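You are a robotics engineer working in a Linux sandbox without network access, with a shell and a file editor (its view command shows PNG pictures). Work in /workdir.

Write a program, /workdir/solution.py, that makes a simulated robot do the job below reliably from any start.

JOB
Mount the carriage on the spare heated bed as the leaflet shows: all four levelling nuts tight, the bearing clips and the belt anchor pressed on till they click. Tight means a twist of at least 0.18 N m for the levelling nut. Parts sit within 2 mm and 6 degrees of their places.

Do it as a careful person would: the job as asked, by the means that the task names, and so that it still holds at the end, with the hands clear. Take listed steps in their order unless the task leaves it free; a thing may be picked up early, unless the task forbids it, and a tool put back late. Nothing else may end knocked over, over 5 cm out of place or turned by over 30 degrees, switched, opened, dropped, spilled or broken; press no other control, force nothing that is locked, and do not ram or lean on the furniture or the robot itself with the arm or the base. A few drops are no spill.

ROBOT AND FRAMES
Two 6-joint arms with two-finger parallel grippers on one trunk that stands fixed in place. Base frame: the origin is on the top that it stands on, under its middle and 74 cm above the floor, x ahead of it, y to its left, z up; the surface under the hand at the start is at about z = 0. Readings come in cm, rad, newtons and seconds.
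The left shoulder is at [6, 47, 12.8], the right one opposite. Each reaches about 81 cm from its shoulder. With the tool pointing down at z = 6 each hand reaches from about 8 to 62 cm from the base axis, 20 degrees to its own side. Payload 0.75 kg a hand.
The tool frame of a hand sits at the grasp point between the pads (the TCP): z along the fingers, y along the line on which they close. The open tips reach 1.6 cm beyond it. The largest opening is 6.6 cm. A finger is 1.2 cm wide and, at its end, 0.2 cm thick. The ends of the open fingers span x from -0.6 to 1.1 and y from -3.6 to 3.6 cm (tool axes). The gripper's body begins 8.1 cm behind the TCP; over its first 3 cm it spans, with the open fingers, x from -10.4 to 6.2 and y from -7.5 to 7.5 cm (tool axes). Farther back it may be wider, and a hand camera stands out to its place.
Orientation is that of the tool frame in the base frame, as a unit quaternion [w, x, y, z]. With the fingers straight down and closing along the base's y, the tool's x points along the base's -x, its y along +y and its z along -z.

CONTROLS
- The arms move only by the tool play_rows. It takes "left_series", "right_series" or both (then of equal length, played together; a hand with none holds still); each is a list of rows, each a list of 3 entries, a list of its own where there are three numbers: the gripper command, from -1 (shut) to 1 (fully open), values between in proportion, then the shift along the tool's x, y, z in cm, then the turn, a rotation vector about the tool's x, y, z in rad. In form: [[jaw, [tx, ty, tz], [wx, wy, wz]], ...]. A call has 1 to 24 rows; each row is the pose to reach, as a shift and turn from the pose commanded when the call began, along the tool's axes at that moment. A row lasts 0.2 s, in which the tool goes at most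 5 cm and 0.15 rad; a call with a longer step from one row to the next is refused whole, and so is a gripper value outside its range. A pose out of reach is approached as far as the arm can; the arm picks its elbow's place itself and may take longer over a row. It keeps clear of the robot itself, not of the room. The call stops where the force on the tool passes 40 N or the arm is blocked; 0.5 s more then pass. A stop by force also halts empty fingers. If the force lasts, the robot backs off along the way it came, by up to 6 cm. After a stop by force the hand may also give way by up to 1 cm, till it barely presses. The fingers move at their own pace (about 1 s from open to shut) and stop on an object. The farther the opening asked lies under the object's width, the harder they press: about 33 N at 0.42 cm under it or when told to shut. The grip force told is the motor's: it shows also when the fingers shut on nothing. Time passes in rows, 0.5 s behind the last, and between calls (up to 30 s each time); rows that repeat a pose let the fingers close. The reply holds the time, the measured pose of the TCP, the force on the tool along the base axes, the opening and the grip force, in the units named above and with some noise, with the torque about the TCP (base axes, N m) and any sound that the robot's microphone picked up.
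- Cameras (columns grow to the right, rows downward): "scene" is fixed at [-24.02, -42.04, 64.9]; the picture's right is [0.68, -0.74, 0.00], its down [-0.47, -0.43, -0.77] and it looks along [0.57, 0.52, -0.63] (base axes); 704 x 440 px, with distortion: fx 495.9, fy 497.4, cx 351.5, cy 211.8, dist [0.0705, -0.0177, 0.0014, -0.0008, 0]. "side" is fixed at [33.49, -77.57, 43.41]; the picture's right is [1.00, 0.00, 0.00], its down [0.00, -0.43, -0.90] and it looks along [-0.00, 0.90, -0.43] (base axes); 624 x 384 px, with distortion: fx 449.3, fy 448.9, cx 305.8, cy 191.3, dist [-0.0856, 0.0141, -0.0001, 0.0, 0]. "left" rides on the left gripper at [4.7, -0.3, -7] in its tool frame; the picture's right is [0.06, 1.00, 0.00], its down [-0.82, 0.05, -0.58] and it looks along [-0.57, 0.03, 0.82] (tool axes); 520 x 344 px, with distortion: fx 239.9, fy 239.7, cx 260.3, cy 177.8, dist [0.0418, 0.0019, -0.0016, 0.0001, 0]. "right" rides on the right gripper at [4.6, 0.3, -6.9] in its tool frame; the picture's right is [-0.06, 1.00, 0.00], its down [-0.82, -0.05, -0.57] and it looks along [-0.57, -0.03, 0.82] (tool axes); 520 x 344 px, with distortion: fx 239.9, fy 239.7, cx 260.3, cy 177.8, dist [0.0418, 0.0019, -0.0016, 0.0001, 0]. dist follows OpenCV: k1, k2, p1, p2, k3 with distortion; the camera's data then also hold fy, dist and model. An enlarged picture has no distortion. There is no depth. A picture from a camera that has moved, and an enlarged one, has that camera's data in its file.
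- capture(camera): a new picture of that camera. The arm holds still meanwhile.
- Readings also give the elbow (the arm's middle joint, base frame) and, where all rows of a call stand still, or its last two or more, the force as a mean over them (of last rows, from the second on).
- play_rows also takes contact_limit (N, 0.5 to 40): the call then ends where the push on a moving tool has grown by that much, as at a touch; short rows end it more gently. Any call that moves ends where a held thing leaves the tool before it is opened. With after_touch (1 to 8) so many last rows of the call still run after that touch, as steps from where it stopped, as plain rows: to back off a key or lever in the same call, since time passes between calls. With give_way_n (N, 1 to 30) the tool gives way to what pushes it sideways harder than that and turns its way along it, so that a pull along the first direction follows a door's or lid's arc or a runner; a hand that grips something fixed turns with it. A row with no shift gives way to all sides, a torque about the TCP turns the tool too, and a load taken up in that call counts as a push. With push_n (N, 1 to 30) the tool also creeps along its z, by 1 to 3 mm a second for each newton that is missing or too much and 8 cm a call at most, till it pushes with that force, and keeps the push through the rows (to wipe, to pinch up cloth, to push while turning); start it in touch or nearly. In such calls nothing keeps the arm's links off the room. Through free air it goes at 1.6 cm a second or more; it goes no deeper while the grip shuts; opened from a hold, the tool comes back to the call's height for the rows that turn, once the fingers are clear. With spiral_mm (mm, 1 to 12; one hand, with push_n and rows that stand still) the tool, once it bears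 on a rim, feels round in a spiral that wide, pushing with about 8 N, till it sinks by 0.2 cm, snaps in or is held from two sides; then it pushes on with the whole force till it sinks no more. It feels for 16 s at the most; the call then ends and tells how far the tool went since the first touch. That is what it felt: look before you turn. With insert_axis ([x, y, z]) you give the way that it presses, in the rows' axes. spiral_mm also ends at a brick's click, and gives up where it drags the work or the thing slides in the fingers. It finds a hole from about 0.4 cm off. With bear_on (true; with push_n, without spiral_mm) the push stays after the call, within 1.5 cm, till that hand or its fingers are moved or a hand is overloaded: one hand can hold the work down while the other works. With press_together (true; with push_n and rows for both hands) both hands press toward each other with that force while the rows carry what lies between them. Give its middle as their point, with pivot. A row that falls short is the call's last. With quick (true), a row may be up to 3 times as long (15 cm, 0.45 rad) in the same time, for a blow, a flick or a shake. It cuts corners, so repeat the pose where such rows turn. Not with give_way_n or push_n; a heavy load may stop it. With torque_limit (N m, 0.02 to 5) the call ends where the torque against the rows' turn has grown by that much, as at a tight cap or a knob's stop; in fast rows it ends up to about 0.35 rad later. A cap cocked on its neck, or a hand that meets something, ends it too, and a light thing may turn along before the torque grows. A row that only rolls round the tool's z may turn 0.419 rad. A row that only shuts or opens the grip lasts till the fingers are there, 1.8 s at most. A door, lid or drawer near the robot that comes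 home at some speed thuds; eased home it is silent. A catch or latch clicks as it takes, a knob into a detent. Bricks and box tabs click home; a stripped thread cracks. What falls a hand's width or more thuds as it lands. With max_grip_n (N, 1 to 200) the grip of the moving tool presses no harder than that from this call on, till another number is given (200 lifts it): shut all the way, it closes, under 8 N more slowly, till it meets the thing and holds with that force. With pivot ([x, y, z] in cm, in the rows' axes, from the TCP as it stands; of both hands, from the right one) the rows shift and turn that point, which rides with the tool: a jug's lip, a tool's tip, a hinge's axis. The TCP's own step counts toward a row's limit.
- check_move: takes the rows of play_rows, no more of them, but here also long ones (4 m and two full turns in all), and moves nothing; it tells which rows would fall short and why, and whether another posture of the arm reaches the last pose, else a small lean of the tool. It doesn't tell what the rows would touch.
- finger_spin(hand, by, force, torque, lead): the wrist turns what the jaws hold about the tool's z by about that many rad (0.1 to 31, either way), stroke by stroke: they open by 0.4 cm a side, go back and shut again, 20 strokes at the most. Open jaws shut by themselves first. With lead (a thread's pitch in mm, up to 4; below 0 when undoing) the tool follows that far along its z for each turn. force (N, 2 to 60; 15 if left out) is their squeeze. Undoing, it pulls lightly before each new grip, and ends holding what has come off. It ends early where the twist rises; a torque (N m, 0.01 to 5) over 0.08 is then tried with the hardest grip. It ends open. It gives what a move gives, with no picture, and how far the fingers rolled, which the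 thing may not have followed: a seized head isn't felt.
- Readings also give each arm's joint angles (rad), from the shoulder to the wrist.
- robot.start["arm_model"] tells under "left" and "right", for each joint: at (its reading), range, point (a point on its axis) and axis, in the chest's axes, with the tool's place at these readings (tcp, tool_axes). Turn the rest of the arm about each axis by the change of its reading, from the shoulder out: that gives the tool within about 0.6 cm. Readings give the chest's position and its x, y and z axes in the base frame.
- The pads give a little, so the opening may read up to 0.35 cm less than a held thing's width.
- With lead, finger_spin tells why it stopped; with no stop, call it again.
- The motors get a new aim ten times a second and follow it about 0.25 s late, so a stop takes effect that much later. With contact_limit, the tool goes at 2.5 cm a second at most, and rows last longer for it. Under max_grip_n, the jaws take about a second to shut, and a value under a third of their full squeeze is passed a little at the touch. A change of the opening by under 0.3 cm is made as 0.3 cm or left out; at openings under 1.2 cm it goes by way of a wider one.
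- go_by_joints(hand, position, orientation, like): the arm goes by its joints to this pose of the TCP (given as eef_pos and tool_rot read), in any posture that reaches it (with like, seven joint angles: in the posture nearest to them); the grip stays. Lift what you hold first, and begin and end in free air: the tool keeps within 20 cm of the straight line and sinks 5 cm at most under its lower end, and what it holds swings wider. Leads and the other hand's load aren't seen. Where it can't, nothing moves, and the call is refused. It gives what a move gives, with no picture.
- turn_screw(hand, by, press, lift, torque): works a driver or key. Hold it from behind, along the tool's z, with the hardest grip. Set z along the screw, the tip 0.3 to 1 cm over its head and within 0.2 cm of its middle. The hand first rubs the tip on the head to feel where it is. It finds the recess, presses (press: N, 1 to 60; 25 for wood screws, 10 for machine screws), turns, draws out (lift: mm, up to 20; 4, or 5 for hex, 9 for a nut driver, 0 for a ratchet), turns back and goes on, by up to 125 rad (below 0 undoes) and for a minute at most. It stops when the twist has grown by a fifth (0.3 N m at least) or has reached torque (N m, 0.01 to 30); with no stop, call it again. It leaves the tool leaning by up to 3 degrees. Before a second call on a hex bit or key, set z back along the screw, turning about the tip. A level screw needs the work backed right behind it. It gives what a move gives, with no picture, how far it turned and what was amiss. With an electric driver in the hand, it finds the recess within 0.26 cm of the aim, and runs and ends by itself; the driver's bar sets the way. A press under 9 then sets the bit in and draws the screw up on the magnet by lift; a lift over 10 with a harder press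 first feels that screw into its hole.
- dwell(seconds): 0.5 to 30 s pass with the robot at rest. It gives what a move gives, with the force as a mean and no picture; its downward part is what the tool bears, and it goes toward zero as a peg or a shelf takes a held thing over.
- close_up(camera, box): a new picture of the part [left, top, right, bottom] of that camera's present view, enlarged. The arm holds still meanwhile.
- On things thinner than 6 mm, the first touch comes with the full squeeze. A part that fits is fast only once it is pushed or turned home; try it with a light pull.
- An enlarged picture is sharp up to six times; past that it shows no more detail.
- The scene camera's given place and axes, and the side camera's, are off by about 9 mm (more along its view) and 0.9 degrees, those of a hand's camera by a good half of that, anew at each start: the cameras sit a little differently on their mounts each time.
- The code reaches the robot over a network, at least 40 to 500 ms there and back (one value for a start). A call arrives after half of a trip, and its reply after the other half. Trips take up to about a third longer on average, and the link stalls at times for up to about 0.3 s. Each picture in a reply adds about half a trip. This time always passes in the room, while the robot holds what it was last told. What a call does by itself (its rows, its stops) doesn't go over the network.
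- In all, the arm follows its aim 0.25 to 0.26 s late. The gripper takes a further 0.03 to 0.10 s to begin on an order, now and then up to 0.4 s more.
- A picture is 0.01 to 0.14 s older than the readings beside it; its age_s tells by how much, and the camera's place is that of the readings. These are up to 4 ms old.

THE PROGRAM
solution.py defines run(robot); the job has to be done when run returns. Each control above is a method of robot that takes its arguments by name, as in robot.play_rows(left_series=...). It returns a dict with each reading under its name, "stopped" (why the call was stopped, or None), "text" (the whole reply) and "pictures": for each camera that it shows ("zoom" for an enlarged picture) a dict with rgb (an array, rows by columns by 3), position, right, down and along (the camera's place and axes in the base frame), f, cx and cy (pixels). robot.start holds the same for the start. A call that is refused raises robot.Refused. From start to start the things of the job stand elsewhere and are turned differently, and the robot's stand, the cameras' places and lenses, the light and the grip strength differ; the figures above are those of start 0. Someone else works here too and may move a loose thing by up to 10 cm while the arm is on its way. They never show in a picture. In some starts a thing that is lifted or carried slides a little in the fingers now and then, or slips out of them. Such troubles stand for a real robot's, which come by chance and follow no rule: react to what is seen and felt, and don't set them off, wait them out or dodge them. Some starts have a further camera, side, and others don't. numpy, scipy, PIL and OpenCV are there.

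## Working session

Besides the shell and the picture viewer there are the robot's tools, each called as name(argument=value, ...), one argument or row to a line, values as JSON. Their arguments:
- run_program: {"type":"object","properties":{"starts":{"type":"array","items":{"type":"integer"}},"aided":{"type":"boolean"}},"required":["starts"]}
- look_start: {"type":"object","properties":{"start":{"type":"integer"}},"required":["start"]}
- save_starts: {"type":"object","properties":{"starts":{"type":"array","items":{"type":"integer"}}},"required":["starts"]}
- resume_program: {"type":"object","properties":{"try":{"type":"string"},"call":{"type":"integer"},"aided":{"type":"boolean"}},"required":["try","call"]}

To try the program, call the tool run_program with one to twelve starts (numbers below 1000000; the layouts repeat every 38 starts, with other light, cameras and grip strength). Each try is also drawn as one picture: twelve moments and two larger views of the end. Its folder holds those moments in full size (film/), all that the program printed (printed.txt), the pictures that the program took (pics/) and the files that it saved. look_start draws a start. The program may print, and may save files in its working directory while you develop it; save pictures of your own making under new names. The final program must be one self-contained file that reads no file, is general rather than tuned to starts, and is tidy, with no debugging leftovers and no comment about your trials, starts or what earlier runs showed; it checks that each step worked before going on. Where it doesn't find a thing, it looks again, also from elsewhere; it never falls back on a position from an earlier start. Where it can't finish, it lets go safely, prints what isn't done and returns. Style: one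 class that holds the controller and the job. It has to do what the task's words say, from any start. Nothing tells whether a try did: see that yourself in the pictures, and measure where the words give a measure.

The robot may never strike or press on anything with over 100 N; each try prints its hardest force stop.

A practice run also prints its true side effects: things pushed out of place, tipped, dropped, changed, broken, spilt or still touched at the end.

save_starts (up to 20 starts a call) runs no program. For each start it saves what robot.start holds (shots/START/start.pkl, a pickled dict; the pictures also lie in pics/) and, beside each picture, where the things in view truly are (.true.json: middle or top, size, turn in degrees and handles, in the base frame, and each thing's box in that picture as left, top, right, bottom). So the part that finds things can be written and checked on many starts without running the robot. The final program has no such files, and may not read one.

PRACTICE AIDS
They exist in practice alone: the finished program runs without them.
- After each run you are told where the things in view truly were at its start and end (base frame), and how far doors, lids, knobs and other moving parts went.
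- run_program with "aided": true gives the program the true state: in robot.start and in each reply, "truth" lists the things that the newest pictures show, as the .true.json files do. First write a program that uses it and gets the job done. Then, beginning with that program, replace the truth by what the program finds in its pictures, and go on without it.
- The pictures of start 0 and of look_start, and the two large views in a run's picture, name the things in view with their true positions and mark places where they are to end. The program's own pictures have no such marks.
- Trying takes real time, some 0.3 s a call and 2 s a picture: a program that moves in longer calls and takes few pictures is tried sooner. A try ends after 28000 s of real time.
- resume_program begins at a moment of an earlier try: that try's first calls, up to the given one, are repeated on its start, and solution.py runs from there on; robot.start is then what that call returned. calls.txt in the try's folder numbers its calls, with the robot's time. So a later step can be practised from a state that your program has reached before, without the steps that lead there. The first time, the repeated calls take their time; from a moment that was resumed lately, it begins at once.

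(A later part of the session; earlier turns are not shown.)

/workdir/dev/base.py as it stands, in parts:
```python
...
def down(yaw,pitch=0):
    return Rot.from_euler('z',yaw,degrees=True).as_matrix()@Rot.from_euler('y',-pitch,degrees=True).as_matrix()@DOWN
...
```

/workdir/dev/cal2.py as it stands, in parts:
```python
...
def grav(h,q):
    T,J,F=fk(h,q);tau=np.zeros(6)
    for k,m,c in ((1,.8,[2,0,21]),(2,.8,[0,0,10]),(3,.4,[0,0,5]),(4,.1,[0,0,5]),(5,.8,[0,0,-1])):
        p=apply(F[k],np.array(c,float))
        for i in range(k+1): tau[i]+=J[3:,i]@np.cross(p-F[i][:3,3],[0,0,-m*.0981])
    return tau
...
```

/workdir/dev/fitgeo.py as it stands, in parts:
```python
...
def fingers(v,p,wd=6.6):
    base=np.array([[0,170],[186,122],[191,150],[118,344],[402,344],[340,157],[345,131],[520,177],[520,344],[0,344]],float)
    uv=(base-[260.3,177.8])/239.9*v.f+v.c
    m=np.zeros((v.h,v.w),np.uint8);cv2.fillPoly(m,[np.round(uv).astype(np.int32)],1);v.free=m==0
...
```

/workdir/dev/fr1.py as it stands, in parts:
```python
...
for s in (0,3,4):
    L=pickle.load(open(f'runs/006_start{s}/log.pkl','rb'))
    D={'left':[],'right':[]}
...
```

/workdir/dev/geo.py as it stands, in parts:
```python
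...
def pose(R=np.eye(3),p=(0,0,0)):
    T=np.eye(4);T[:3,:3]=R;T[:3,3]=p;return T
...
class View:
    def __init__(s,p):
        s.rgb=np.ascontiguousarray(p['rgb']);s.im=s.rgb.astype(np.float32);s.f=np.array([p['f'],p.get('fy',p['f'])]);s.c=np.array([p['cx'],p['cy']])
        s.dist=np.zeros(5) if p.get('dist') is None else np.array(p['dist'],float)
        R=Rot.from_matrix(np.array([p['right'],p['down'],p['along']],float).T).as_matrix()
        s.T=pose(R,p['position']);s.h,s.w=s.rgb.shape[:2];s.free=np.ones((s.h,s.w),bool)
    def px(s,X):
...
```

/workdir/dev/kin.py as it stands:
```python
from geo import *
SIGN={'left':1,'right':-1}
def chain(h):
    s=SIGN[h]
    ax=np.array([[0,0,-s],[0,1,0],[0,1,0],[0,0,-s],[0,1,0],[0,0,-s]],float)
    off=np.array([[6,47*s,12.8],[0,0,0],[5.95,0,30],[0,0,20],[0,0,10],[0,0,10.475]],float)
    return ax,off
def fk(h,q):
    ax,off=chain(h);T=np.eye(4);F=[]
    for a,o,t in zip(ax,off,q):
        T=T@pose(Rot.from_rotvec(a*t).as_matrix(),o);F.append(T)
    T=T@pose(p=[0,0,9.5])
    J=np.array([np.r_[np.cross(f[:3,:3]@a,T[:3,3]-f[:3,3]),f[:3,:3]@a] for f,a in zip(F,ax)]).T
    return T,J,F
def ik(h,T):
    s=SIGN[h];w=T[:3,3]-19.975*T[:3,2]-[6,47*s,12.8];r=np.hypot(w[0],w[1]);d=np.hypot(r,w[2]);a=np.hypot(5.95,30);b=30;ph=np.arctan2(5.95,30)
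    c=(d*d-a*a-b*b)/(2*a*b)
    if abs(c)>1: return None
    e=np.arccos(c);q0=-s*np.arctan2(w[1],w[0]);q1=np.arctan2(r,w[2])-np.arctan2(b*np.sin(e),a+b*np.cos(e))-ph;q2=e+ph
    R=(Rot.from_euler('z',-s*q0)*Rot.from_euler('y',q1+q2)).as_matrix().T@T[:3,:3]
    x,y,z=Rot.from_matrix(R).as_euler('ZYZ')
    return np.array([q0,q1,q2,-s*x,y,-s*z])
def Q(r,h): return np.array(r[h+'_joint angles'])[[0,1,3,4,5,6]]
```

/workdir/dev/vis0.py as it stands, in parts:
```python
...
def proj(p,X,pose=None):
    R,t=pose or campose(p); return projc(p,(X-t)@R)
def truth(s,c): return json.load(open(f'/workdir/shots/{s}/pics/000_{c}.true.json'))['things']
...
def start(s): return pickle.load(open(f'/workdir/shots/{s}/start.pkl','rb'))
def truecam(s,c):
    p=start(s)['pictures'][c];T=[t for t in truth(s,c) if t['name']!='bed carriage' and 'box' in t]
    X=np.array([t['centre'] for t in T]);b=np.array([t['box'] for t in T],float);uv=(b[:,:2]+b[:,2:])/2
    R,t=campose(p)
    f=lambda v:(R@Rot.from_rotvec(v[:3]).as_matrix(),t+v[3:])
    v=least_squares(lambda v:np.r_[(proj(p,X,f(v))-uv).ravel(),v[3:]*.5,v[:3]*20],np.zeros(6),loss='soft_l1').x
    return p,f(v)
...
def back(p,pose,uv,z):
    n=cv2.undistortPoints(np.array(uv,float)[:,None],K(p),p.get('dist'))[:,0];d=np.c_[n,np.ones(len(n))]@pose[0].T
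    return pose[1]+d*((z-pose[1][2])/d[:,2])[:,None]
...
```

View /workdir/v/a.png

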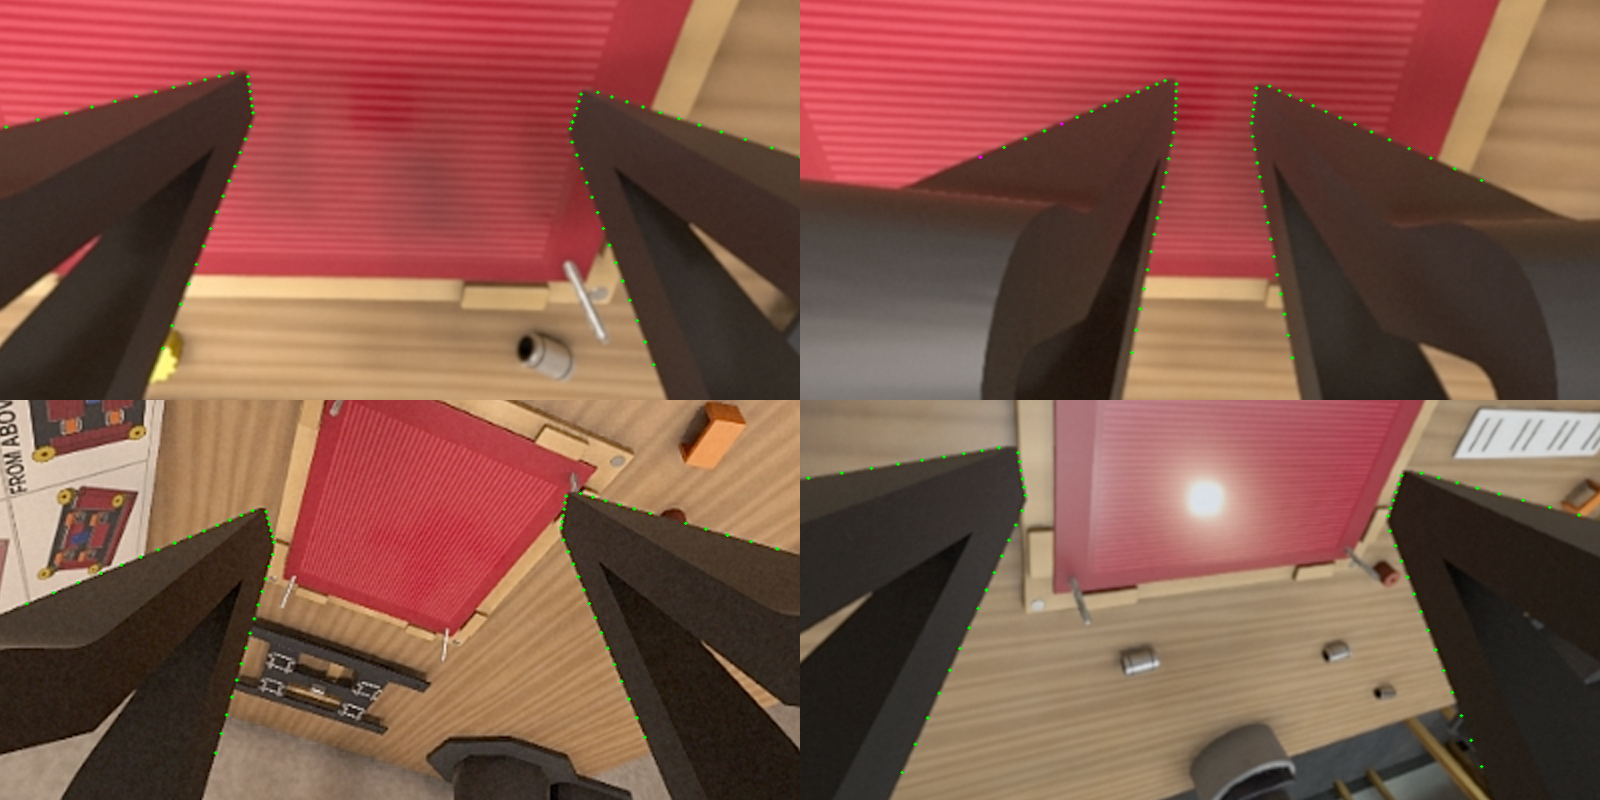

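```bash
cd /workdir; cat > dev/col.py <<'E'
from vis0 import *
from geo import *
import plot
def lc(c): c=np.log(np.asarray(c,float)+6); return np.stack([c[...,0]-c[...,1],c[...,2]-c[...,1],c[...,1]],-1)
out={};W=[]
for s in range(38):
    S=start(s)
    for cam in('left','right'):
        p=S['pictures'][cam];im=cv2.GaussianBlur(p['rgb'].astype(np.float32),(0,0),.7);L=lc(im)
        top=L[:120].reshape(-1,3);k=(top[:,0]>.12)&(top[:,0]<.6)&(top[:,1]<-.2)&(top[:,1]>-.8)
        w=np.median(top[k],0);W.append(w)
        for t in truth(s,cam):
            if 'box' not in t or t['name']=='bed carriage': continue
            b=t['box'];x0,y0,x1,y1=[int(round(a)) for a in b]
            if x0<1 or y0<1 or x1>518 or y1>342: continue
            if y1>120 and not(195<x0 and x1<325): continue
            dx,dy=(x1-x0)//4,(y1-y0)//4
            out.setdefault(t['name'],[]).append((L[y0+dy:y1-dy,x0+dx:x1-dx]-w).reshape(-1,3))
        out.setdefault('wood',[]).append(top[k][::200]-w)
        k=(top[:,0]>.6)&(top[:,1]>0)
        if k.sum()>500: out.setdefault('bed',[]).append(top[k][::50]-w)
        k=(L[...,2]>3.6)&(L[...,1]>.35)&(L[...,0]<0)
        if k.sum()>30: out.setdefault('blue',[]).append(L[k][::5]-w)
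print(np.percentile(W,[0,10,50,90,100],axis=0))
im=np.full((800,1000,3),255,np.uint8);cols=dict(zip(out,[(0,0,0)]*9));
cols={'wood':(0,128,0),'bed':(200,0,200),'blue':(255,0,0),'levelling nut':(0,200,220),'bearing clip':(0,120,255),'silicone spacer':(0,0,140),'linear bearing':(120,120,120)}
f=lambda u,v:(int(420+u*380),int(480-v*300))
for k in ['linear bearing','bed','blue','levelling nut','bearing clip','silicone spacer','wood']:
    a=np.concatenate(out[k]);print(k,len(out[k]),np.percentile(a,[5,50,95],axis=0).round(2).tolist())
    for u,v,_ in a[::max(1,len(a)//1500)]: cv2.circle(im,f(u,v),1,cols[k],-1)
for g in np.arange(-1,1.6,.5):
    cv2.line(im,f(g,-2),f(g,2),(200,200,200));cv2.line(im,f(-2,g),f(2,g),(200,200,200));cv2.putText(im,str(g),f(g,-1),0,.5,(0,0,0));cv2.putText(im,str(g),f(-1,g),0,.5,(0,0,0))
cv2.imwrite('v/a.png',im)
for s in (0,3):
  L=pickle.load(open(f'runs/006_start{s}/log.pkl','rb'))
  print(np.array([r['pictures']['left']['rgb'][175:190,60:90].reshape(-1,3).mean(0) for n,k,r in L if n=='capture' and k['camera']=='left'][:10]).round(0).tolist())
E
python dev/col.py
```

```text
[[ 0.196 -0.469  4.328]
 [ 0.238 -0.431  4.597]
 [ 0.281 -0.371  4.724]
 [ 0.319 -0.325  4.924]
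 [ 0.37  -0.283  5.091]]
linear bearing 63 [[-0.25, 0.04, -0.45], [-0.17, 0.22, 0.03], [-0.02, 0.32, 0.58]]
bed 76 [[0.5, 0.41, -1.19], [0.96, 0.49, -0.86], [1.14, 0.56, -0.2]]
blue 69 [[-0.76, 0.75, -1.02], [-0.49, 0.91, -0.55], [-0.32, 1.07, -0.08]]
levelling nut 80 [[-0.21, -1.44, -0.08], [-0.07, -1.12, 0.42], [-0.01, -0.56, 0.57]]
bearing clip 47 [[0.08, -0.94, -1.04], [0.37, -0.61, -0.07], [0.49, -0.05, 0.2]]
silicone spacer 60 [[0.35, -0.18, -1.49], [0.41, 0.06, -0.65], [0.64, 0.12, -0.33]]
wood 76 [[-0.05, -0.08, -0.43], [-0.0, 0.0, 0.0], [0.04, 0.07, 0.29]]
[[44.0, 36.0, 29.0], [48.0, 38.0, 30.0], [41.0, 31.0, 24.0], [41.0, 31.0, 23.0], [47.0, 36.0, 28.0], [39.0, 29.0, 22.0], [43.0, 34.0, 27.0], [37.0, 29.0, 22.0], [42.0, 32.0, 24.0], [46.0, 34.0, 26.0]]
[[26.0, 20.0, 15.0], [25.0, 18.0, 15.0], [32.0, 26.0, 22.0], [25.0, 22.0, 19.0], [28.0, 23.0, 19.0], [29.0, 24.0, 20.0], [29.0, 20.0, 17.0], [23.0, 17.0, 13.0], [26.0, 19.0, 15.0], [28.0, 25.0, 21.0]]
```

View /workdir/v/a.png

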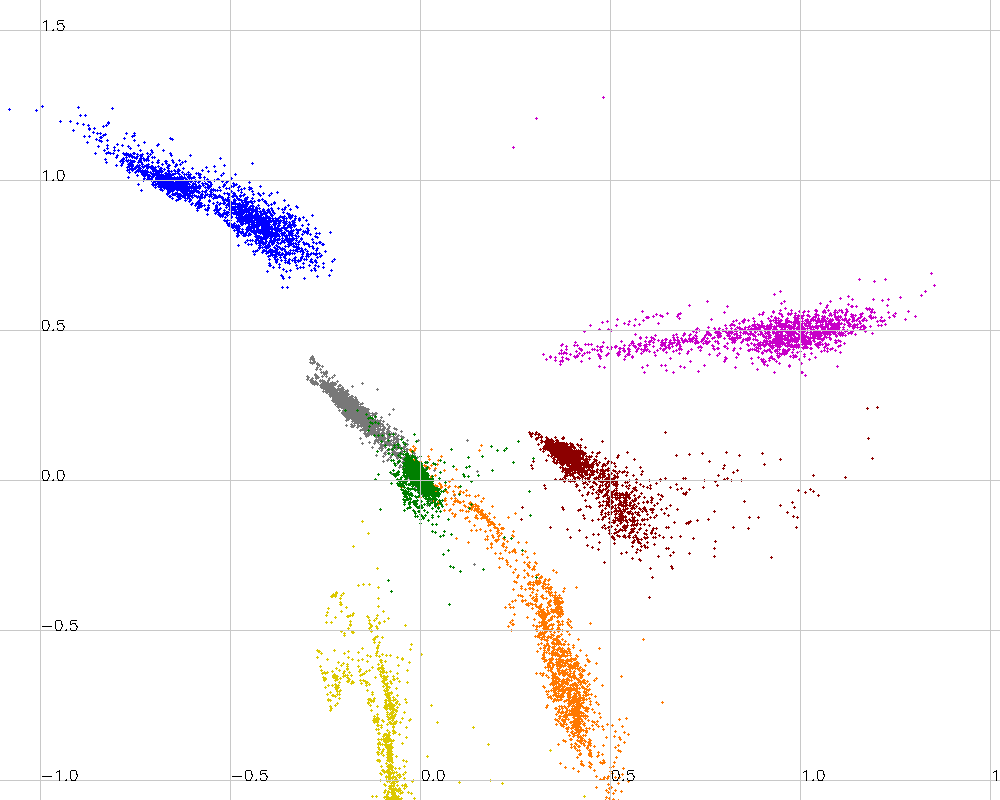

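```bash
cd /workdir; cat > dev/kp.py <<'E'
from cal2 import *
for s in (0,3):
  L=pickle.load(open(f'runs/006_start{s}/log.pkl','rb'))
  for h in SIGN:
    X=[]
    for n,k,r in L:
        if n=='dwell' and abs(k['cmd'][h][0][1])<45:
            q=Q(r,h);qc=ik(h,pose(k['cmd'][h][1],k['cmd'][h][0]));J=fk(h,q)[1]
            t=J.T@np.r_[np.array(r[h+'_wrist_force'])*.01,r[h+'_wrist_torque']]
            X.append(np.r_[q-qc,t,grav(h,q)])
    X=np.array(X)
    for j in range(6):
        a=np.c_[X[:,j],X[:,12+j]+1e-9*np.arange(len(X)),np.ones(len(X))];c=np.linalg.lstsq(a,X[:,6+j],rcond=1e-6)[0]
        print(s,h,j,c.round(2),(a@c-X[:,6+j]).std().round(3),'e',np.percentile(X[:,j]*1e3,[5,95]).round(1),'tau',np.percentile(X[:,6+j],[5,95]).round(2),'g',np.percentile(X[:,12+j],[5,95]).round(2))
p,ps=truecam(0,'side');p2,ps2=truecam(0,'scene')
def tri(a,b):
    f=lambda X:np.r_[proj(p,X,ps)-a,proj(p2,X,ps2)-b];r=least_squares(f,[60,10,10]);return r.x,r.cost
print(tri([468,54],[384,13]),back(p,ps,[[408,213],[402,160]],0),back(p2,ps2,[[462,206],[335,124]],0))
d=back(p,ps,[[515,88]],0)[0]-ps[1];print(ps[1]+d*(-10.2-ps[1][1])/d[1])
for uv in([55,55],[135,165],[140,190]):
    d=back(p,ps,[uv],0)[0]-ps[1];print(ps[1]+d*(0-ps[1][1])/d[1])
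E
python dev/kp.py
```

```text
0 left 0 [ 0.03 -0.    0.  ] 0.39 e [-4.   3.7] tau [-0.53  0.62] g [0. 0.]
0 left 1 [-5.56  0.13 -0.55] 0.516 e [ 0.9 45.3] tau [-0.48  1.35] g [ 3.68 10.08]
0 left 2 [170.14   2.07  -9.78] 1.309 e [-3.8 16. ] tau [-2.2   2.76] g [4.13 4.64]
0 left 3 [-4.59 -0.02  0.03] 0.128 e [-5.4  6.4] tau [-0.17  0.26] g [-0.28  0.25]
0 left 4 [-51.32  -0.55   0.01] 1.331 e [-8.6  6. ] tau [-1.57  2.03] g [-0.18  0.32]
0 left 5 [ 1.96 -0.    0.  ] 0.031 e [-6.8  5.2] tau [-0.06  0.04] g [-0.  0.]
0 right 0 [54.24 -0.    0.06] 0.552 e [-4.3  3.4] tau [-1.02  0.84] g [0. 0.]
0 right 1 [-25.35   0.15  -0.17] 0.703 e [ 3.1 48.1] tau [-0.82  1.8 ] g [ 7.55 10.9 ]
0 right 2 [167.69  -4.95  21.09] 1.625 e [-3.8 18.9] tau [-2.76  2.77] g [4.27 4.66]
0 right 3 [-5.41  0.18  0.01] 0.127 e [-7.7  5.6] tau [-0.18  0.25] g [-0.28  0.3 ]
0 right 4 [-28.47  -7.02   0.94] 1.619 e [-7.9  8.3] tau [-2.38  2.28] g [0.02 0.26]
0 right 5 [ 1.84 -0.   -0.  ] 0.025 e [-7.5  4.2] tau [-0.06  0.03] g [-0.  0.]
3 left 0 [12.34  0.    0.1 ] 0.315 e [-3.7  3.7] tau [-0.29  0.77] g [0. 0.]
3 left 1 [-5.87  0.1  -0.4 ] 0.608 e [ 3.1 38.9] tau [-0.83  1.19] g [ 5.29 10.62]
3 left 2 [181.86  -1.51   5.55] 0.868 e [-4.5 18.4] tau [-2.1   2.43] g [4.07 4.56]
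3 left 3 [-0.82 -0.31 -0.  ] 0.126 e [-7.2  6.6] tau [-0.26  0.15] g [-0.21  0.28]
3 left 4 [-119.35   -3.07    0.29] 0.916 e [-6.3  8.3] tau [-1.46  1.81] g [-0.18  0.19]
3 left 5 [ 3.35  0.   -0.  ] 0.024 e [-8.4  6.2] tau [-0.05  0.04] g [-0.  0.]
3 right 0 [-3.78 -0.    0.03] 0.391 e [-2.9  3.5] tau [-0.51  0.8 ] g [0. 0.]
3 right 1 [-18.26  -0.02   0.99] 0.835 e [ 0.8 47.5] tau [-1.21  1.54] g [ 6.43 11.39]
3 right 2 [161.43   1.43  -7.76] 1.404 e [-4.4 26.1] tau [-2.68  2.93] g [4.3  4.63]
3 right 3 [ 5.43 -0.2  -0.  ] 0.126 e [-6.6  6.6] tau [-0.17  0.24] g [-0.32  0.26]
3 right 4 [-102.69   -4.12    0.51] 1.511 e [-9.2  7.5] tau [-2.32  2.4 ] g [0.01 0.28]
3 right 5 [ 1.98  0.   -0.  ] 0.022 e [-7.2  5.1] tau [-0.04  0.04] g [-0.  0.]
(array([72.797, 35.172, 26.417]), np.float64(0.1697194788207234)) [[53.429  1.49   0.   ]
 [57.608 30.04   0.   ]] [[54.104 -3.614  0.   ]
 [60.688 40.076  0.   ]]
[ 64.961 -10.2    28.295]
[-10.777   0.     31.844]
[ 0.275  0.    11.08 ]
[0.391 0.    5.79 ]
```

```bash
mkdir -p /workdir/src; cd /workdir; cat > src/a_geometry.py <<'E'
"""Mounts the carriage set on the spare heated bed, in the order of the leaflet.

Lengths are in cm, angles in rad, and poses are 4 x 4 matrices. Both arms first calibrate
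themselves on the bed. Every part is then found, gripped and guided home by fitting its
outline in the pictures of the hand cameras.
"""
from itertools import product
from types import SimpleNamespace as Record

import cv2
import numpy as np
from scipy.optimize import least_squares
from scipy.spatial.transform import Rotation

# ---------------------------------------------------------------------------------- poses

X, Y, Z = 0, 1, 2
DEG = np.pi / 180
CORNERS = list(product((-1, 1), repeat=2))


def pose(rotation=np.eye(3), place=(0, 0, 0)):
    out = np.eye(4)
    out[:3, :3], out[:3, 3] = rotation, place
    return out


def shift(x=0, y=0, z=0):
    return pose(place=(x, y, z))


def turn(axis, angle):
    """Turn about a coordinate axis; an array of angles gives an array of poses."""
    out = np.zeros(np.shape(angle) + (4, 4))
    i, j = (axis + 1) % 3, (axis + 2) % 3
    out[..., 3, 3] = out[..., axis, axis] = 1
    out[..., i, i] = out[..., j, j] = np.cos(angle)
    out[..., j, i], out[..., i, j] = np.sin(angle), -np.sin(angle)
    return out


def twist(vector):
    """Pose from a shift and a rotation vector."""
    return pose(Rotation.from_rotvec(vector[3:]).as_matrix(), vector[:3])


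def untwist(frame):
    return np.concatenate([frame[..., :3, 3], Rotation.from_matrix(frame[..., :3, :3]).as_rotvec()], -1)


def inv(frame):
    return np.linalg.inv(frame)


def apply(frame, points):
    return np.asarray(points) @ frame[:3, :3].T + frame[:3, 3]


def length(vectors):
    return np.linalg.norm(vectors, axis=-1)


def unit(vectors):
    return vectors / np.maximum(length(vectors), 1e-9)[..., None]


def heading(frame):
    return np.arctan2(frame[1, 0], frame[0, 0])


def tilt(frame):
    """Angle between the z axis of a pose and that of its parent."""
    return np.arccos(np.clip(frame[2, 2], -1, 1))


def jacobian(function, at, step=1e-5):
    value = function(at)
    return np.array([(function(at + step * way) - value) / step for way in np.eye(len(at))]).T


# ----------------------------------------------------------------------------------- arms

SIDE = {"left": 1, "right": -1}
DOWN = turn(Y, np.pi)
LINKS = [(Z, (0, 0, 0)), (Y, (0, 0, 0)), (Y, (5.95, 0, 30)), (Z, (0, 0, 20)), (Y, (0, 0, 10)), (Z, (0, 0, 19.975))]
JOINT_RANGE = np.array([[-2.9, -1.7, 0.40, -1.6, 0.3, -2.95], [2.9, 1.15, 3.0, 1.6, 2.1, 2.95]])
LINK_MASSES = [(1, 0.8, (2, 0, 21)), (2, 0.8, (0, 0, 10)), (3, 0.4, (0, 0, 5)), (5, 0.8, (0, 0, -10.5))]
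CAMERA_MOUNT = {
    hand: pose(Rotation.from_matrix([[0.06 * s, -0.817, -0.574], [0.998, 0.049 * s, 0.034 * s],
                                     [0, -0.575, 0.818]]).as_matrix(), (4.7, -0.27 * s, -6.9))
    for hand, s in SIDE.items()}
TIP = np.array([0.35, 0, 1.6])
FULL_OPENING = 6.6


def shoulder(hand):
    return np.array([6, 47 * SIDE[hand], 12.8])


def link_frames(hand, joints):
    """Poses of the six links, the last being the tool's, at one or many sets of joint angles."""
    frame, frames = shift(*shoulder(hand)), []
    for k, (axis, offset) in enumerate(LINKS):
        frame = frame @ shift(*offset) @ turn(axis, joints[..., k] * (1 if axis == Y else -SIDE[hand]))
        frames.append(frame)
    return frames


def forward(hand, joints):
    return link_frames(hand, joints)[-1]


def inverse(hand, tool):
    """Joint angles that give a tool pose with the elbow up, or None beyond the arm's length."""
    side = SIDE[hand]
    wrist = apply(tool, (0, 0, -19.975)) - shoulder(hand)
    upper, lower, crank = np.hypot(5.95, 30), 30, np.arctan2(5.95, 30)
    cosine = (wrist @ wrist - upper ** 2 - lower ** 2) / (2 * upper * lower)
    if abs(cosine) >= 1:
        return None
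    bend, swing = np.arccos(cosine), np.arctan2(wrist[1], wrist[0])
    lean = np.arctan2(length(wrist[:2]), wrist[2]) - np.arctan2(lower * np.sin(bend), upper + lower * cosine)
    rest = inv(turn(Z, swing) @ turn(Y, lean + bend)) @ tool
    roll, pitch, spin = Rotation.from_matrix(rest[:3, :3]).as_euler("ZYZ")
    return np.array([-side * swing, lean - crank, bend + crank, -side * roll, pitch, -side * spin])


def joint_torques(hand, joints, loads):
    """Torques (N m) on the joints from forces (N), each given with its link and its point there."""
    frames, torques = link_frames(hand, joints), np.zeros(6)
    for link, force, point in loads:
        for k in range(link + 1):
            axis = frames[k][:3, LINKS[k][0]] * (1 if LINKS[k][0] == Y else -SIDE[hand])
            torques[k] += axis @ np.cross(apply(frames[link], point) - frames[k][:3, 3], force) / 100
    return torques


def slack(hand, joints, payload):
    """How far each joint lies from its command while it is driven up, and while it is driven down."""
    weights = [(link, (0, 0, -9.81 * mass), point) for link, mass, point in LINK_MASSES + [(5, payload, TIP)]]
    load = joint_torques(hand, joints, weights)
    rising = np.array([-3.2, -2, -3, -2.5, -4.3, -4.3]) + np.array([0, 0.8, 0, 15, 0, 0]) * load
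    falling = np.array([3.2, 15, 14, 2.5, 4.3, 4.3]) + np.array([0, 3, 0, 15, 0, 0]) * load
    return rising / 1000, falling / 1000


def hand_points(opening):
    """Points on the fingers and round the gripper's body, in tool axes."""
    half = opening / 2
    points = []
    for z in (1.6, 0.6, -0.6, -2, -3.5):
        grow = (1.6 - z) / 4.6
        xs = np.linspace(-0.2 - 1.6 * grow, 0.9 + 0.9 * grow, 3)
        points += product(xs, np.outer((-1, 1), (half + 0.4 * grow, half + 0.2 + 1.9 * grow)).ravel(), [z])
    points += product((-3, 0, 3), (-7.5, -4, 0, 4, 7.5), (-8, -14))
    points += product((-10.4, -7, 6.2), (-3.5, 0, 3.5), (-8, -14))
    return np.array(points)
E
cat > src/b_shapes.py <<'E'


# --------------------------------------------------------------------------------- shapes

COLOURS = {"wood": (190, 135, 85), "nest": (225, 175, 105), "bed": (190, 40, 55), "black": (50, 48, 48),
           "steel": (170, 165, 160), "hole": (35, 20, 15), "spacer": (125, 48, 35), "nut": (235, 200, 50),
           "clip": (230, 105, 25), "anchor": (55, 85, 190), "bearing": (175, 170, 160)}
MATERIALS = list(COLOURS)
# Each material's stretch of (log red/green, log blue/green), counted from the colour of the table.
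CHROMA = {"wood": [(-0.03, 0.04), (0.04, -0.06)], "bed": [(0.3, 0.42), (1.3, 0.55)],
          "spacer": [(0.36, 0.1), (0.62, -0.14)], "nut": [(-0.2, -0.5), (-0.05, -1.6)],
          "clip": [(0.24, -0.24), (0.48, -1.1)], "anchor": [(-0.35, 0.8), (-0.9, 1.25)],
          "bearing": [(-0.16, 0.2), (-0.3, 0.42)]}
HUES = list(CHROMA)


def box(xs, ys, zs, material):
    """A solid is a convex prism: its base polygon, the way to its other end, and its material."""
    (x0, x1), (y0, y1) = sorted(xs), sorted(ys)
    base = [(x0, y0, zs[0]), (x1, y0, zs[0]), (x1, y1, zs[0]), (x0, y1, zs[0])]
    return np.array(base, float), np.array([0, 0, zs[1] - zs[0]], float), material


def cylinder(x, y, radius, zs, material, sides=24):
    angles = (np.arange(sides) + 0.5) * 2 * np.pi / sides
    radius *= 1 + (np.pi / sides) ** 2 / 3
    base = np.c_[x + radius * np.cos(angles), y + radius * np.sin(angles), np.full(sides, zs[0])]
    return base, np.array([0, 0, zs[1] - zs[0]], float), material


def moved(frame, solids):
    return [(apply(frame, base), frame[:3, :3] @ way, material) for base, way, material in solids]


def bed_solids():
    """The bed in its nest, from the middle of its top; x runs along the long side."""
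    solids = [box((-10.97, 10.97), (-8.47, 8.47), (-0.3, 0), "bed"),
              box((-12.47, 12.47), (-9.97, 9.97), (-1.05, -0.3), "nest")]
    for a, b in CORNERS:
        solids += [cylinder(10 * a, 7.5 * b, 0.2, (0, STUD_HEIGHT), "steel", 12),
                   cylinder(11.8 * a, 9.3 * b, 0.4, (-0.3, -0.25), "steel", 16),
                   box((6.03 * a, 9.47 * a), (8.57 * b, 9.77 * b), (-0.3, 0.25), "nest"),
                   box((11.07 * a, 12.27 * a), (4.03 * b, 6.97 * b), (-0.3, 0.25), "nest")]
    return solids


def carriage_solids():
    """The carriage, from the middle of its plate's top; x runs along the long side."""
    plate = (-0.4, 0)
    solids = [box((-4, 4), (-1.4, 1.4), plate, "black"), box((-0.8, 0.8), (-0.5, 0.5), (0, 0.9), "steel")]
    for a in (-1, 1):
        solids += [box((-11.1, 11.1), (6.4 * a, 8.6 * a), plate, "black"),
                   box((3.5 * a, 6.9 * a), (-7, 7), plate, "black")]
    for (x, y), a in product(CRADLES, (-1, 1)):
        solids += [box((x + 0.8 * a, x + 1.1 * a), (y - 1.2, y + 1.2), (0, 0.8), "steel"),
                   box((x - 1.07, x + 1.07), (y + 1.25 * a, y + 1.5 * a), (0, 0.33), "steel")]
        solids += [box((x + 1.15 * a, x + 1.46 * a), (y + 0.89 * b, y + 1.2 * b), (0, 0.52), "steel") for b in (-1, 1)]
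    return solids


def bearing_solids():
    solids = [cylinder(0, 0, 0.75, (-1.2, 1.2), "bearing"), cylinder(0, 0, 0.48, (-1.21, 1.21), "hole", 16)]
    solids += [cylinder(0, 0, 0.755, (z - 0.055, z + 0.055), "hole") for z in (-0.875, 0.875)]
    return moved(shift(z=0.75) @ turn(X, np.pi / 2), solids)


BED_HEIGHT, STUD_HEIGHT = 1.1, 3.38
STUDS = [(10 * a, 7.5 * b) for a, b in CORNERS]
CRADLES = [(5.2 * a, 3.4 * b) for a, b in CORNERS]
# The small parts are drawn from the middle of their underside, as they sit in the assembly.
SOLIDS = {
    "bed": bed_solids(),
    "carriage": carriage_solids(),
    "spacer": [cylinder(0, 0, 0.8, (0, 1.8), "spacer"), cylinder(0, 0, 0.24, (-0.003, 1.803), "hole", 16)],
    "nut": [cylinder(0, 0, 1.64, (0, 1), "nut", 28), cylinder(0, 0, 0.36, (-0.003, 1.003), "hole", 16)],
    "bearing": bearing_solids(),
    "clip": [box((-1.45, 1.45), (-0.8, 0.8), (1.6, 1.9), "clip")]
    + [box((1.15 * a, 1.45 * a), (-0.8, 0.8), (0, 1.6), "clip") for a in (-1, 1)],
    "anchor": [box((-1.1, 1.1), (-0.85, 0.85), (0, 1.5), "anchor")]
    + [box((0.12 * a, 1.1 * a), (-0.85, 0.85), (1.5, 2), "anchor") for a in (-1, 1)],
}


def shape(solids, backdrop=()):
    """Faces and edges of some solids. Those of the backdrop only hide them or lie behind them."""
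    every = list(solids) + list(backdrop)
    faces = max(len(base) for base, _, _ in every) + 2
    normals, offsets = np.zeros((len(every), faces, 3)), np.ones((len(every), faces))
    starts, ends, owners, middles = [], [], [], []
    for k, (base, way, _) in enumerate(every):
        n, following, middle = len(base), np.roll(base, -1, 0), base.mean(0) + way / 2
        outward = unit(np.r_[np.cross(following - base, way), [-way, way]])
        anchors = np.r_[base, [base[0], base[0] + way]]
        outward *= np.sign(((anchors - middle) * outward).sum(1))[:, None]
        normals[k, :n + 2], offsets[k, :n + 2] = outward, (outward * anchors).sum(1)
        middles.append(middle)
        if k < len(solids):
            i = np.arange(n)
            starts += [base, base + way, base]
            ends += [following, following + way, base + way]
            owners += [np.c_[np.full(n, k), i, other] for other in (np.full(n, n), np.full(n, n + 1), (i - 1) % n)]
    return Record(normals=normals, offsets=offsets, starts=np.concatenate(starts), ends=np.concatenate(ends),
                  owners=np.concatenate(owners), middles=np.array(middles),
                  materials=np.array([MATERIALS.index(solid[2]) for solid in every] + [0]))


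def cast(body, eye, points):
    """The solid (-1 for none) that the ray to each point meets first, and the shade of that face."""
    rays = (points - eye).astype(np.float32)
    slope = (rays @ body.normals.reshape(-1, 3).T.astype(np.float32)).reshape(len(rays), *body.offsets.shape)
    slope[slope == 0] = 1e-9
    depth = (body.offsets - body.normals @ eye).astype(np.float32) / slope
    entries = np.where(slope < 0, depth, 0)
    near, far = entries.max(2), np.where(slope > 0, depth, 1e9).min(2)
    near = np.where((near > 0) & (near < far), near, np.inf)
    solid, ray = near.argmin(1), np.arange(len(rays))
    hit = np.isfinite(near[ray, solid])
    upward = body.normals[solid, entries[ray, solid].argmax(1), 2]
    return np.where(hit, solid, -1), np.where(hit, 0.55 + 0.45 * np.clip(upward, 0, 1), 1)


def outline(body, eye, spacing, gap):
    """Points on those edges of a shape that show from the eye as a clean step in colour."""
    solid, first, second = body.owners.T
    front = body.normals @ eye > body.offsets
    crease = np.abs(body.normals[solid, first, 2] - body.normals[solid, second, 2]) > 0.7
    edges = np.flatnonzero((front[solid, first] != front[solid, second]) | (front[solid, first] & crease))
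    counts = np.maximum(1, np.round(length(body.ends[edges] - body.starts[edges]) / spacing)).astype(int)
    parts = np.concatenate([(np.arange(n) + 0.5) / n for n in counts])
    edges = np.repeat(edges, counts)
    along, solid = body.ends[edges] - body.starts[edges], solid[edges]
    points = body.starts[edges] + parts[:, None] * along
    out = unit(np.cross(along, points - eye))
    out *= np.where(((points - body.middles[solid]) * out).sum(1) < 0, -1, 1)[:, None]
    step = gap * length(points - eye)[:, None] * out
    hits, shades = zip(*[cast(body, eye, points + k * step) for k in (-1, -0.1, 0.1, 1)])
    material, shades = body.materials[np.array(hits)], np.array(shades)
    colour = np.array(list(COLOURS.values()))[material] * shades[..., None]
    clean = ((hits[1] == solid) & (length(colour[1] - colour[2]) > 45)
             & (length(colour[0] - colour[1]) < 30) & (length(colour[2] - colour[3]) < 30))
    return subset(Record(points=points, along=unit(along), out=out, inner=material[1], outer=material[2],
                         contrast=unit(colour[1] - colour[2])), clean)


def subset(record, chosen):
    return Record(**{name: values[chosen] for name, values in vars(record).items()})


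def corners_of(solids):
    return np.concatenate([np.r_[base, base + way] for base, way, _ in solids])
E
cat > src/c_vision.py <<'E'


# --------------------------------------------------------------------------------- vision

FINGER_EDGE = np.array([(1.8, 2.08, -3), (0.85, 0.12, 1.6), (0.85, 0, 1.6), (-0.16, 0, 1.6), (-1.8, 0.45, -3)])
FINGER_HULLS = [np.r_[FINGER_EDGE, [(-3, 0.8, -6.5), (2.4, 3.3, -6), (-2, 4, -6)]],
                np.array(list(product((-2, 2.3), (0.7, 5), (-3.3, -6))))]


def make_view(picture, wood):
    axes = np.array([picture["right"], picture["down"], picture["along"]], float).T
    image = picture["rgb"].astype(np.float32)
    lens = picture.get("dist")
    return Record(image=image, wood=wood, free=np.ones(image.shape[:2], np.uint8),
                  focal=np.array([picture["f"], picture.get("fy", picture["f"])]),
                  centre=np.array([picture["cx"], picture["cy"]]),
                  lens=np.zeros(5) if lens is None else np.array(lens, float),
                  pose=pose(Rotation.from_matrix(axes).as_matrix(), picture["position"]))


def project(view, frame, points):
    """Pixels of points that are given in a frame."""
    seen = apply(inv(view.pose) @ frame, points)
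    x, y = np.moveaxis(np.clip(seen[..., :2] / np.maximum(seen[..., 2:], 1e-3), -4, 4), -1, 0)
    k1, k2, p1, p2, k3 = view.lens
    r = np.minimum(x * x + y * y, 2)
    gain = 1 + r * (k1 + r * (k2 + r * k3))
    bent = [x * gain + 2 * p1 * x * y + p2 * (r + 2 * x * x), y * gain + p1 * (r + 2 * y * y) + 2 * p2 * x * y]
    return np.stack(bent, -1) * view.focal + view.centre


def to_level(view, pixels, height):
    """Where the rays through some pixels come down to a height; far away if they never do."""
    flat = (np.array(pixels, float) - view.centre) / view.focal
    flat = cv2.undistortPoints(flat.reshape(-1, 1, 2), np.eye(3), view.lens)[:, 0]
    rays, eye = np.c_[flat, np.ones(len(flat))] @ view.pose[:3, :3].T, view.pose[:3, 3]
    return eye + rays * ((height - eye[2]) / np.minimum(rays[:, 2:], -1e-3))


def shows(view, pixels):
    """Which pixels lie inside the picture and are not behind the hand."""
    rows, columns = view.free.shape
    u, v = np.moveaxis(np.round(pixels).astype(int), -1, 0)
    inside = (u > 2) & (u < columns - 3) & (v > 2) & (v < rows - 3)
    return inside & (view.free[np.clip(v, 0, rows - 1), np.clip(u, 0, columns - 1)] > 0)


def sample(image, pixels):
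    pixels = pixels.astype(np.float32)
    return cv2.remap(image, pixels[..., 0], pixels[..., 1], cv2.INTER_LINEAR, borderMode=cv2.BORDER_REPLICATE)


def silhouette(view, frame, hulls, margin=0):
    mask = np.zeros_like(view.free)
    for points in hulls:
        hull = cv2.convexHull(np.round(project(view, frame, points) * 16).astype(np.int32))
        cv2.fillConvexPoly(mask, hull, 1, shift=4)
    return cv2.dilate(mask, np.ones((2 * margin + 1,) * 2))


def log_chroma(colours):
    logs = np.log(colours + 6)
    return np.stack([logs[..., 0] - logs[..., 1], logs[..., 2] - logs[..., 1]], -1)


def wood_chroma(picture):
    chroma = log_chroma(picture["rgb"].astype(np.float32)).reshape(-1, 2)
    middle = np.array([0.28, -0.37])
    for radius in (0.2, 0.12, 0.12):
        near = length(chroma - middle) < radius
        middle = np.median(chroma[near], 0) if near.mean() > 0.02 else middle
    return middle


def hue_distances(view, colours):
    """How far colours lie from each material of CHROMA."""
    chroma = (log_chroma(colours) - view.wood).astype(np.float32)[..., None, :]
    start, end = np.array(list(CHROMA.values()), np.float32).transpose(1, 0, 2)
    along = np.clip(((chroma - start) * (end - start)).sum(-1) / length(end - start) ** 2, 0, 1)
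    return length(chroma - start - along[..., None] * (end - start))


def hue_mask(view, name):
    """The pixels that have a material's colour."""
    if not hasattr(view, "hues"):
        distances = hue_distances(view, cv2.GaussianBlur(view.image, (0, 0), 0.8))
        view.hues = np.where(distances.min(2) < 0.3, distances.argmin(2), -1)
    return (view.hues == HUES.index(name)).astype(np.uint8) & view.free


def find_edges(view, frame, marks, reach):
    """Looks across each mark of an outline, up to reach pixels far, for the step that it predicts."""
    pixels = project(view, frame, marks.points)
    tangent = unit(project(view, frame, marks.points + 0.01 * marks.along) - pixels)
    normal = tangent[:, ::-1] * (1, -1)
    normal *= np.sign(((project(view, frame, marks.points + 0.01 * marks.out) - pixels) * normal).sum(1))[:, None]
    steps = np.arange(-reach - 2.5, reach + 2.51, 0.5)
    grid = pixels[:, None] + steps[:, None] * normal[:, None]
    profile = sum(sample(view.image, grid + k * tangent[:, None]) for k in (-1, 0, 1)) / 3
    change = (profile[:, 2:-6] + profile[:, 3:-5] - profile[:, 5:-3] - profile[:, 6:-2]) / 3
    strength = (change * marks.contrast[:, None]).sum(2)
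    weight = np.tile(np.exp(-0.5 * (steps[4:-4] / reach) ** 2), (len(pixels), 1))
    for name in ("spacer", "nut", "clip", "anchor"):
        rim = (marks.inner == MATERIALS.index(name)) & (marks.inner != marks.outer)
        if rim.any():
            distances = hue_distances(view, profile[rim])
            lead = np.delete(distances, HUES.index(name), -1).min(-1) - distances[..., HUES.index(name)]
            member = np.clip(0.5 + lead / 0.3, 0, 1)
            strength[rim] = length(change[rim])
            weight[rim] *= np.clip(2 * (member[:, :-8] - member[:, 8:]), 0, 1)
    before, peak, after = strength[:, :-2], strength[:, 1:-1], strength[:, 2:]
    merit = np.where((peak >= before) & (peak > after), peak * weight[:, 1:-1], 0)
    best = np.arange(len(pixels)), merit.argmax(1)
    bend = np.minimum(before[best] - 2 * peak[best] + after[best], -1e-6)
    found = pixels + (steps[5:-5][best[1]] + 0.25 * (before[best] - after[best]) / bend)[:, None] * normal
    visible = shows(view, pixels)
    edges = Record(points=marks.points, pixels=found, normal=normal, inner=marks.inner)
    return subset(edges, visible & shows(view, found) & (merit[best] > 3)), visible.sum()


def edge_errors(view, frame, edges):
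    return ((project(view, frame, edges.points) - edges.pixels) * edges.normal).sum(1)


def track(view, marks_from, prior, spread, reaches=(6, 3, 2), start=None):
    """Fits a pose to a picture by its outline. The spread tells how sure the prior is, in its own axes."""
    frame, stiffness = prior if start is None else start, np.diag(1 / np.array(spread, float) ** 2)
    for reach in reaches:
        marks = marks_from(apply(inv(frame), view.pose[:3, 3]))
        edges, visible = find_edges(view, frame, marks, reach) if len(marks.points) else (marks, 0)
        if len(edges.points) < 6:
            return Record(pose=prior, score=0, count=0)
        slopes = jacobian(lambda step: edge_errors(view, frame @ twist(step), edges), np.zeros(6))
        errors, step = edge_errors(view, frame, edges), np.zeros(6)
        for rounds in range(1, 7):
            scale = max(reach / 2 / rounds, 0.6)
            weights = 1 / (1 + ((errors + slopes @ step) / scale) ** 2) ** 2
            information = slopes.T @ (weights[:, None] * slopes)
            pull = slopes.T @ (weights * errors) + stiffness @ untwist(inv(prior) @ frame)
            step = -np.linalg.solve(information + stiffness, pull)
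        frame = frame @ twist(step)
    count = (np.abs(edge_errors(view, frame, edges)) < max(1, view.focal[0] / 500)).sum()
    return Record(pose=frame, score=count / visible, count=count, information=information, edges=edges)


def track_shape(view, body, prior, spread, reaches=(6, 3, 2), spacing=0.4, start=None):
    return track(view, lambda eye: outline(body, eye, spacing, 2 / view.focal[0]), prior, spread, reaches, start)


def finger_marks(opening, eye):
    """The outline of the dark fingertips, as the hand's camera sees it."""
    points, along, away = [], [], []
    for side, (first, last, count, out) in product((-1, 1), ((0, 1, 14, 1), (2, 3, 6, -1), (4, 3, 14, -1))):
        start, end = (FINGER_EDGE[[first, last]] + (0, opening / 2, 0)) * (1, side, 1)
        points += list(np.linspace(start, end, count + 2)[1:-1])
        along += [unit(end - start)] * count
        away += [(max(out, 0), side * out, max(out, 0))] * count
    points, along = np.array(points), np.array(along)
    out = unit(np.cross(along, points - eye))
    black = np.full(len(points), MATERIALS.index("black"))
    return Record(points=points, along=along, out=out * np.sign((out * away).sum(1))[:, None], inner=black,
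                  outer=0 * black, contrast=np.tile(-unit(np.array([1, 0.6, 0.4])), (len(points), 1)))


def bed_rim(view):
    """Pixels on the border of the biggest red patch, save where the picture or a finger cuts it off."""
    mask = cv2.morphologyEx(hue_mask(view, "bed"), cv2.MORPH_OPEN, np.ones((3, 3)))
    count, labels, stats, _ = cv2.connectedComponentsWithStats(mask)
    if count < 2 or stats[1:, cv2.CC_STAT_AREA].max() < 500:
        return None
    patch = (labels == 1 + stats[1:, cv2.CC_STAT_AREA].argmax()).astype(np.uint8)
    cv2.fillConvexPoly(patch, cv2.convexHull(cv2.findNonZero(patch)), 1)
    rim = cv2.findContours(patch, cv2.RETR_EXTERNAL, cv2.CHAIN_APPROX_NONE)[0][0][::2, 0]
    true = cv2.erode(view.free, np.ones((9, 9)), borderValue=0) & cv2.dilate(mask, np.ones((5, 5)))
    rim = rim[true[rim[:, 1], rim[:, 0]] > 0]
    return rim if len(rim) > 40 else None


def rough_bed(view, guess=None):
    """The bed's pose from the border of its red face, or None if that doesn't fit."""
    rim = bed_rim(view)
    if rim is None:
        return None
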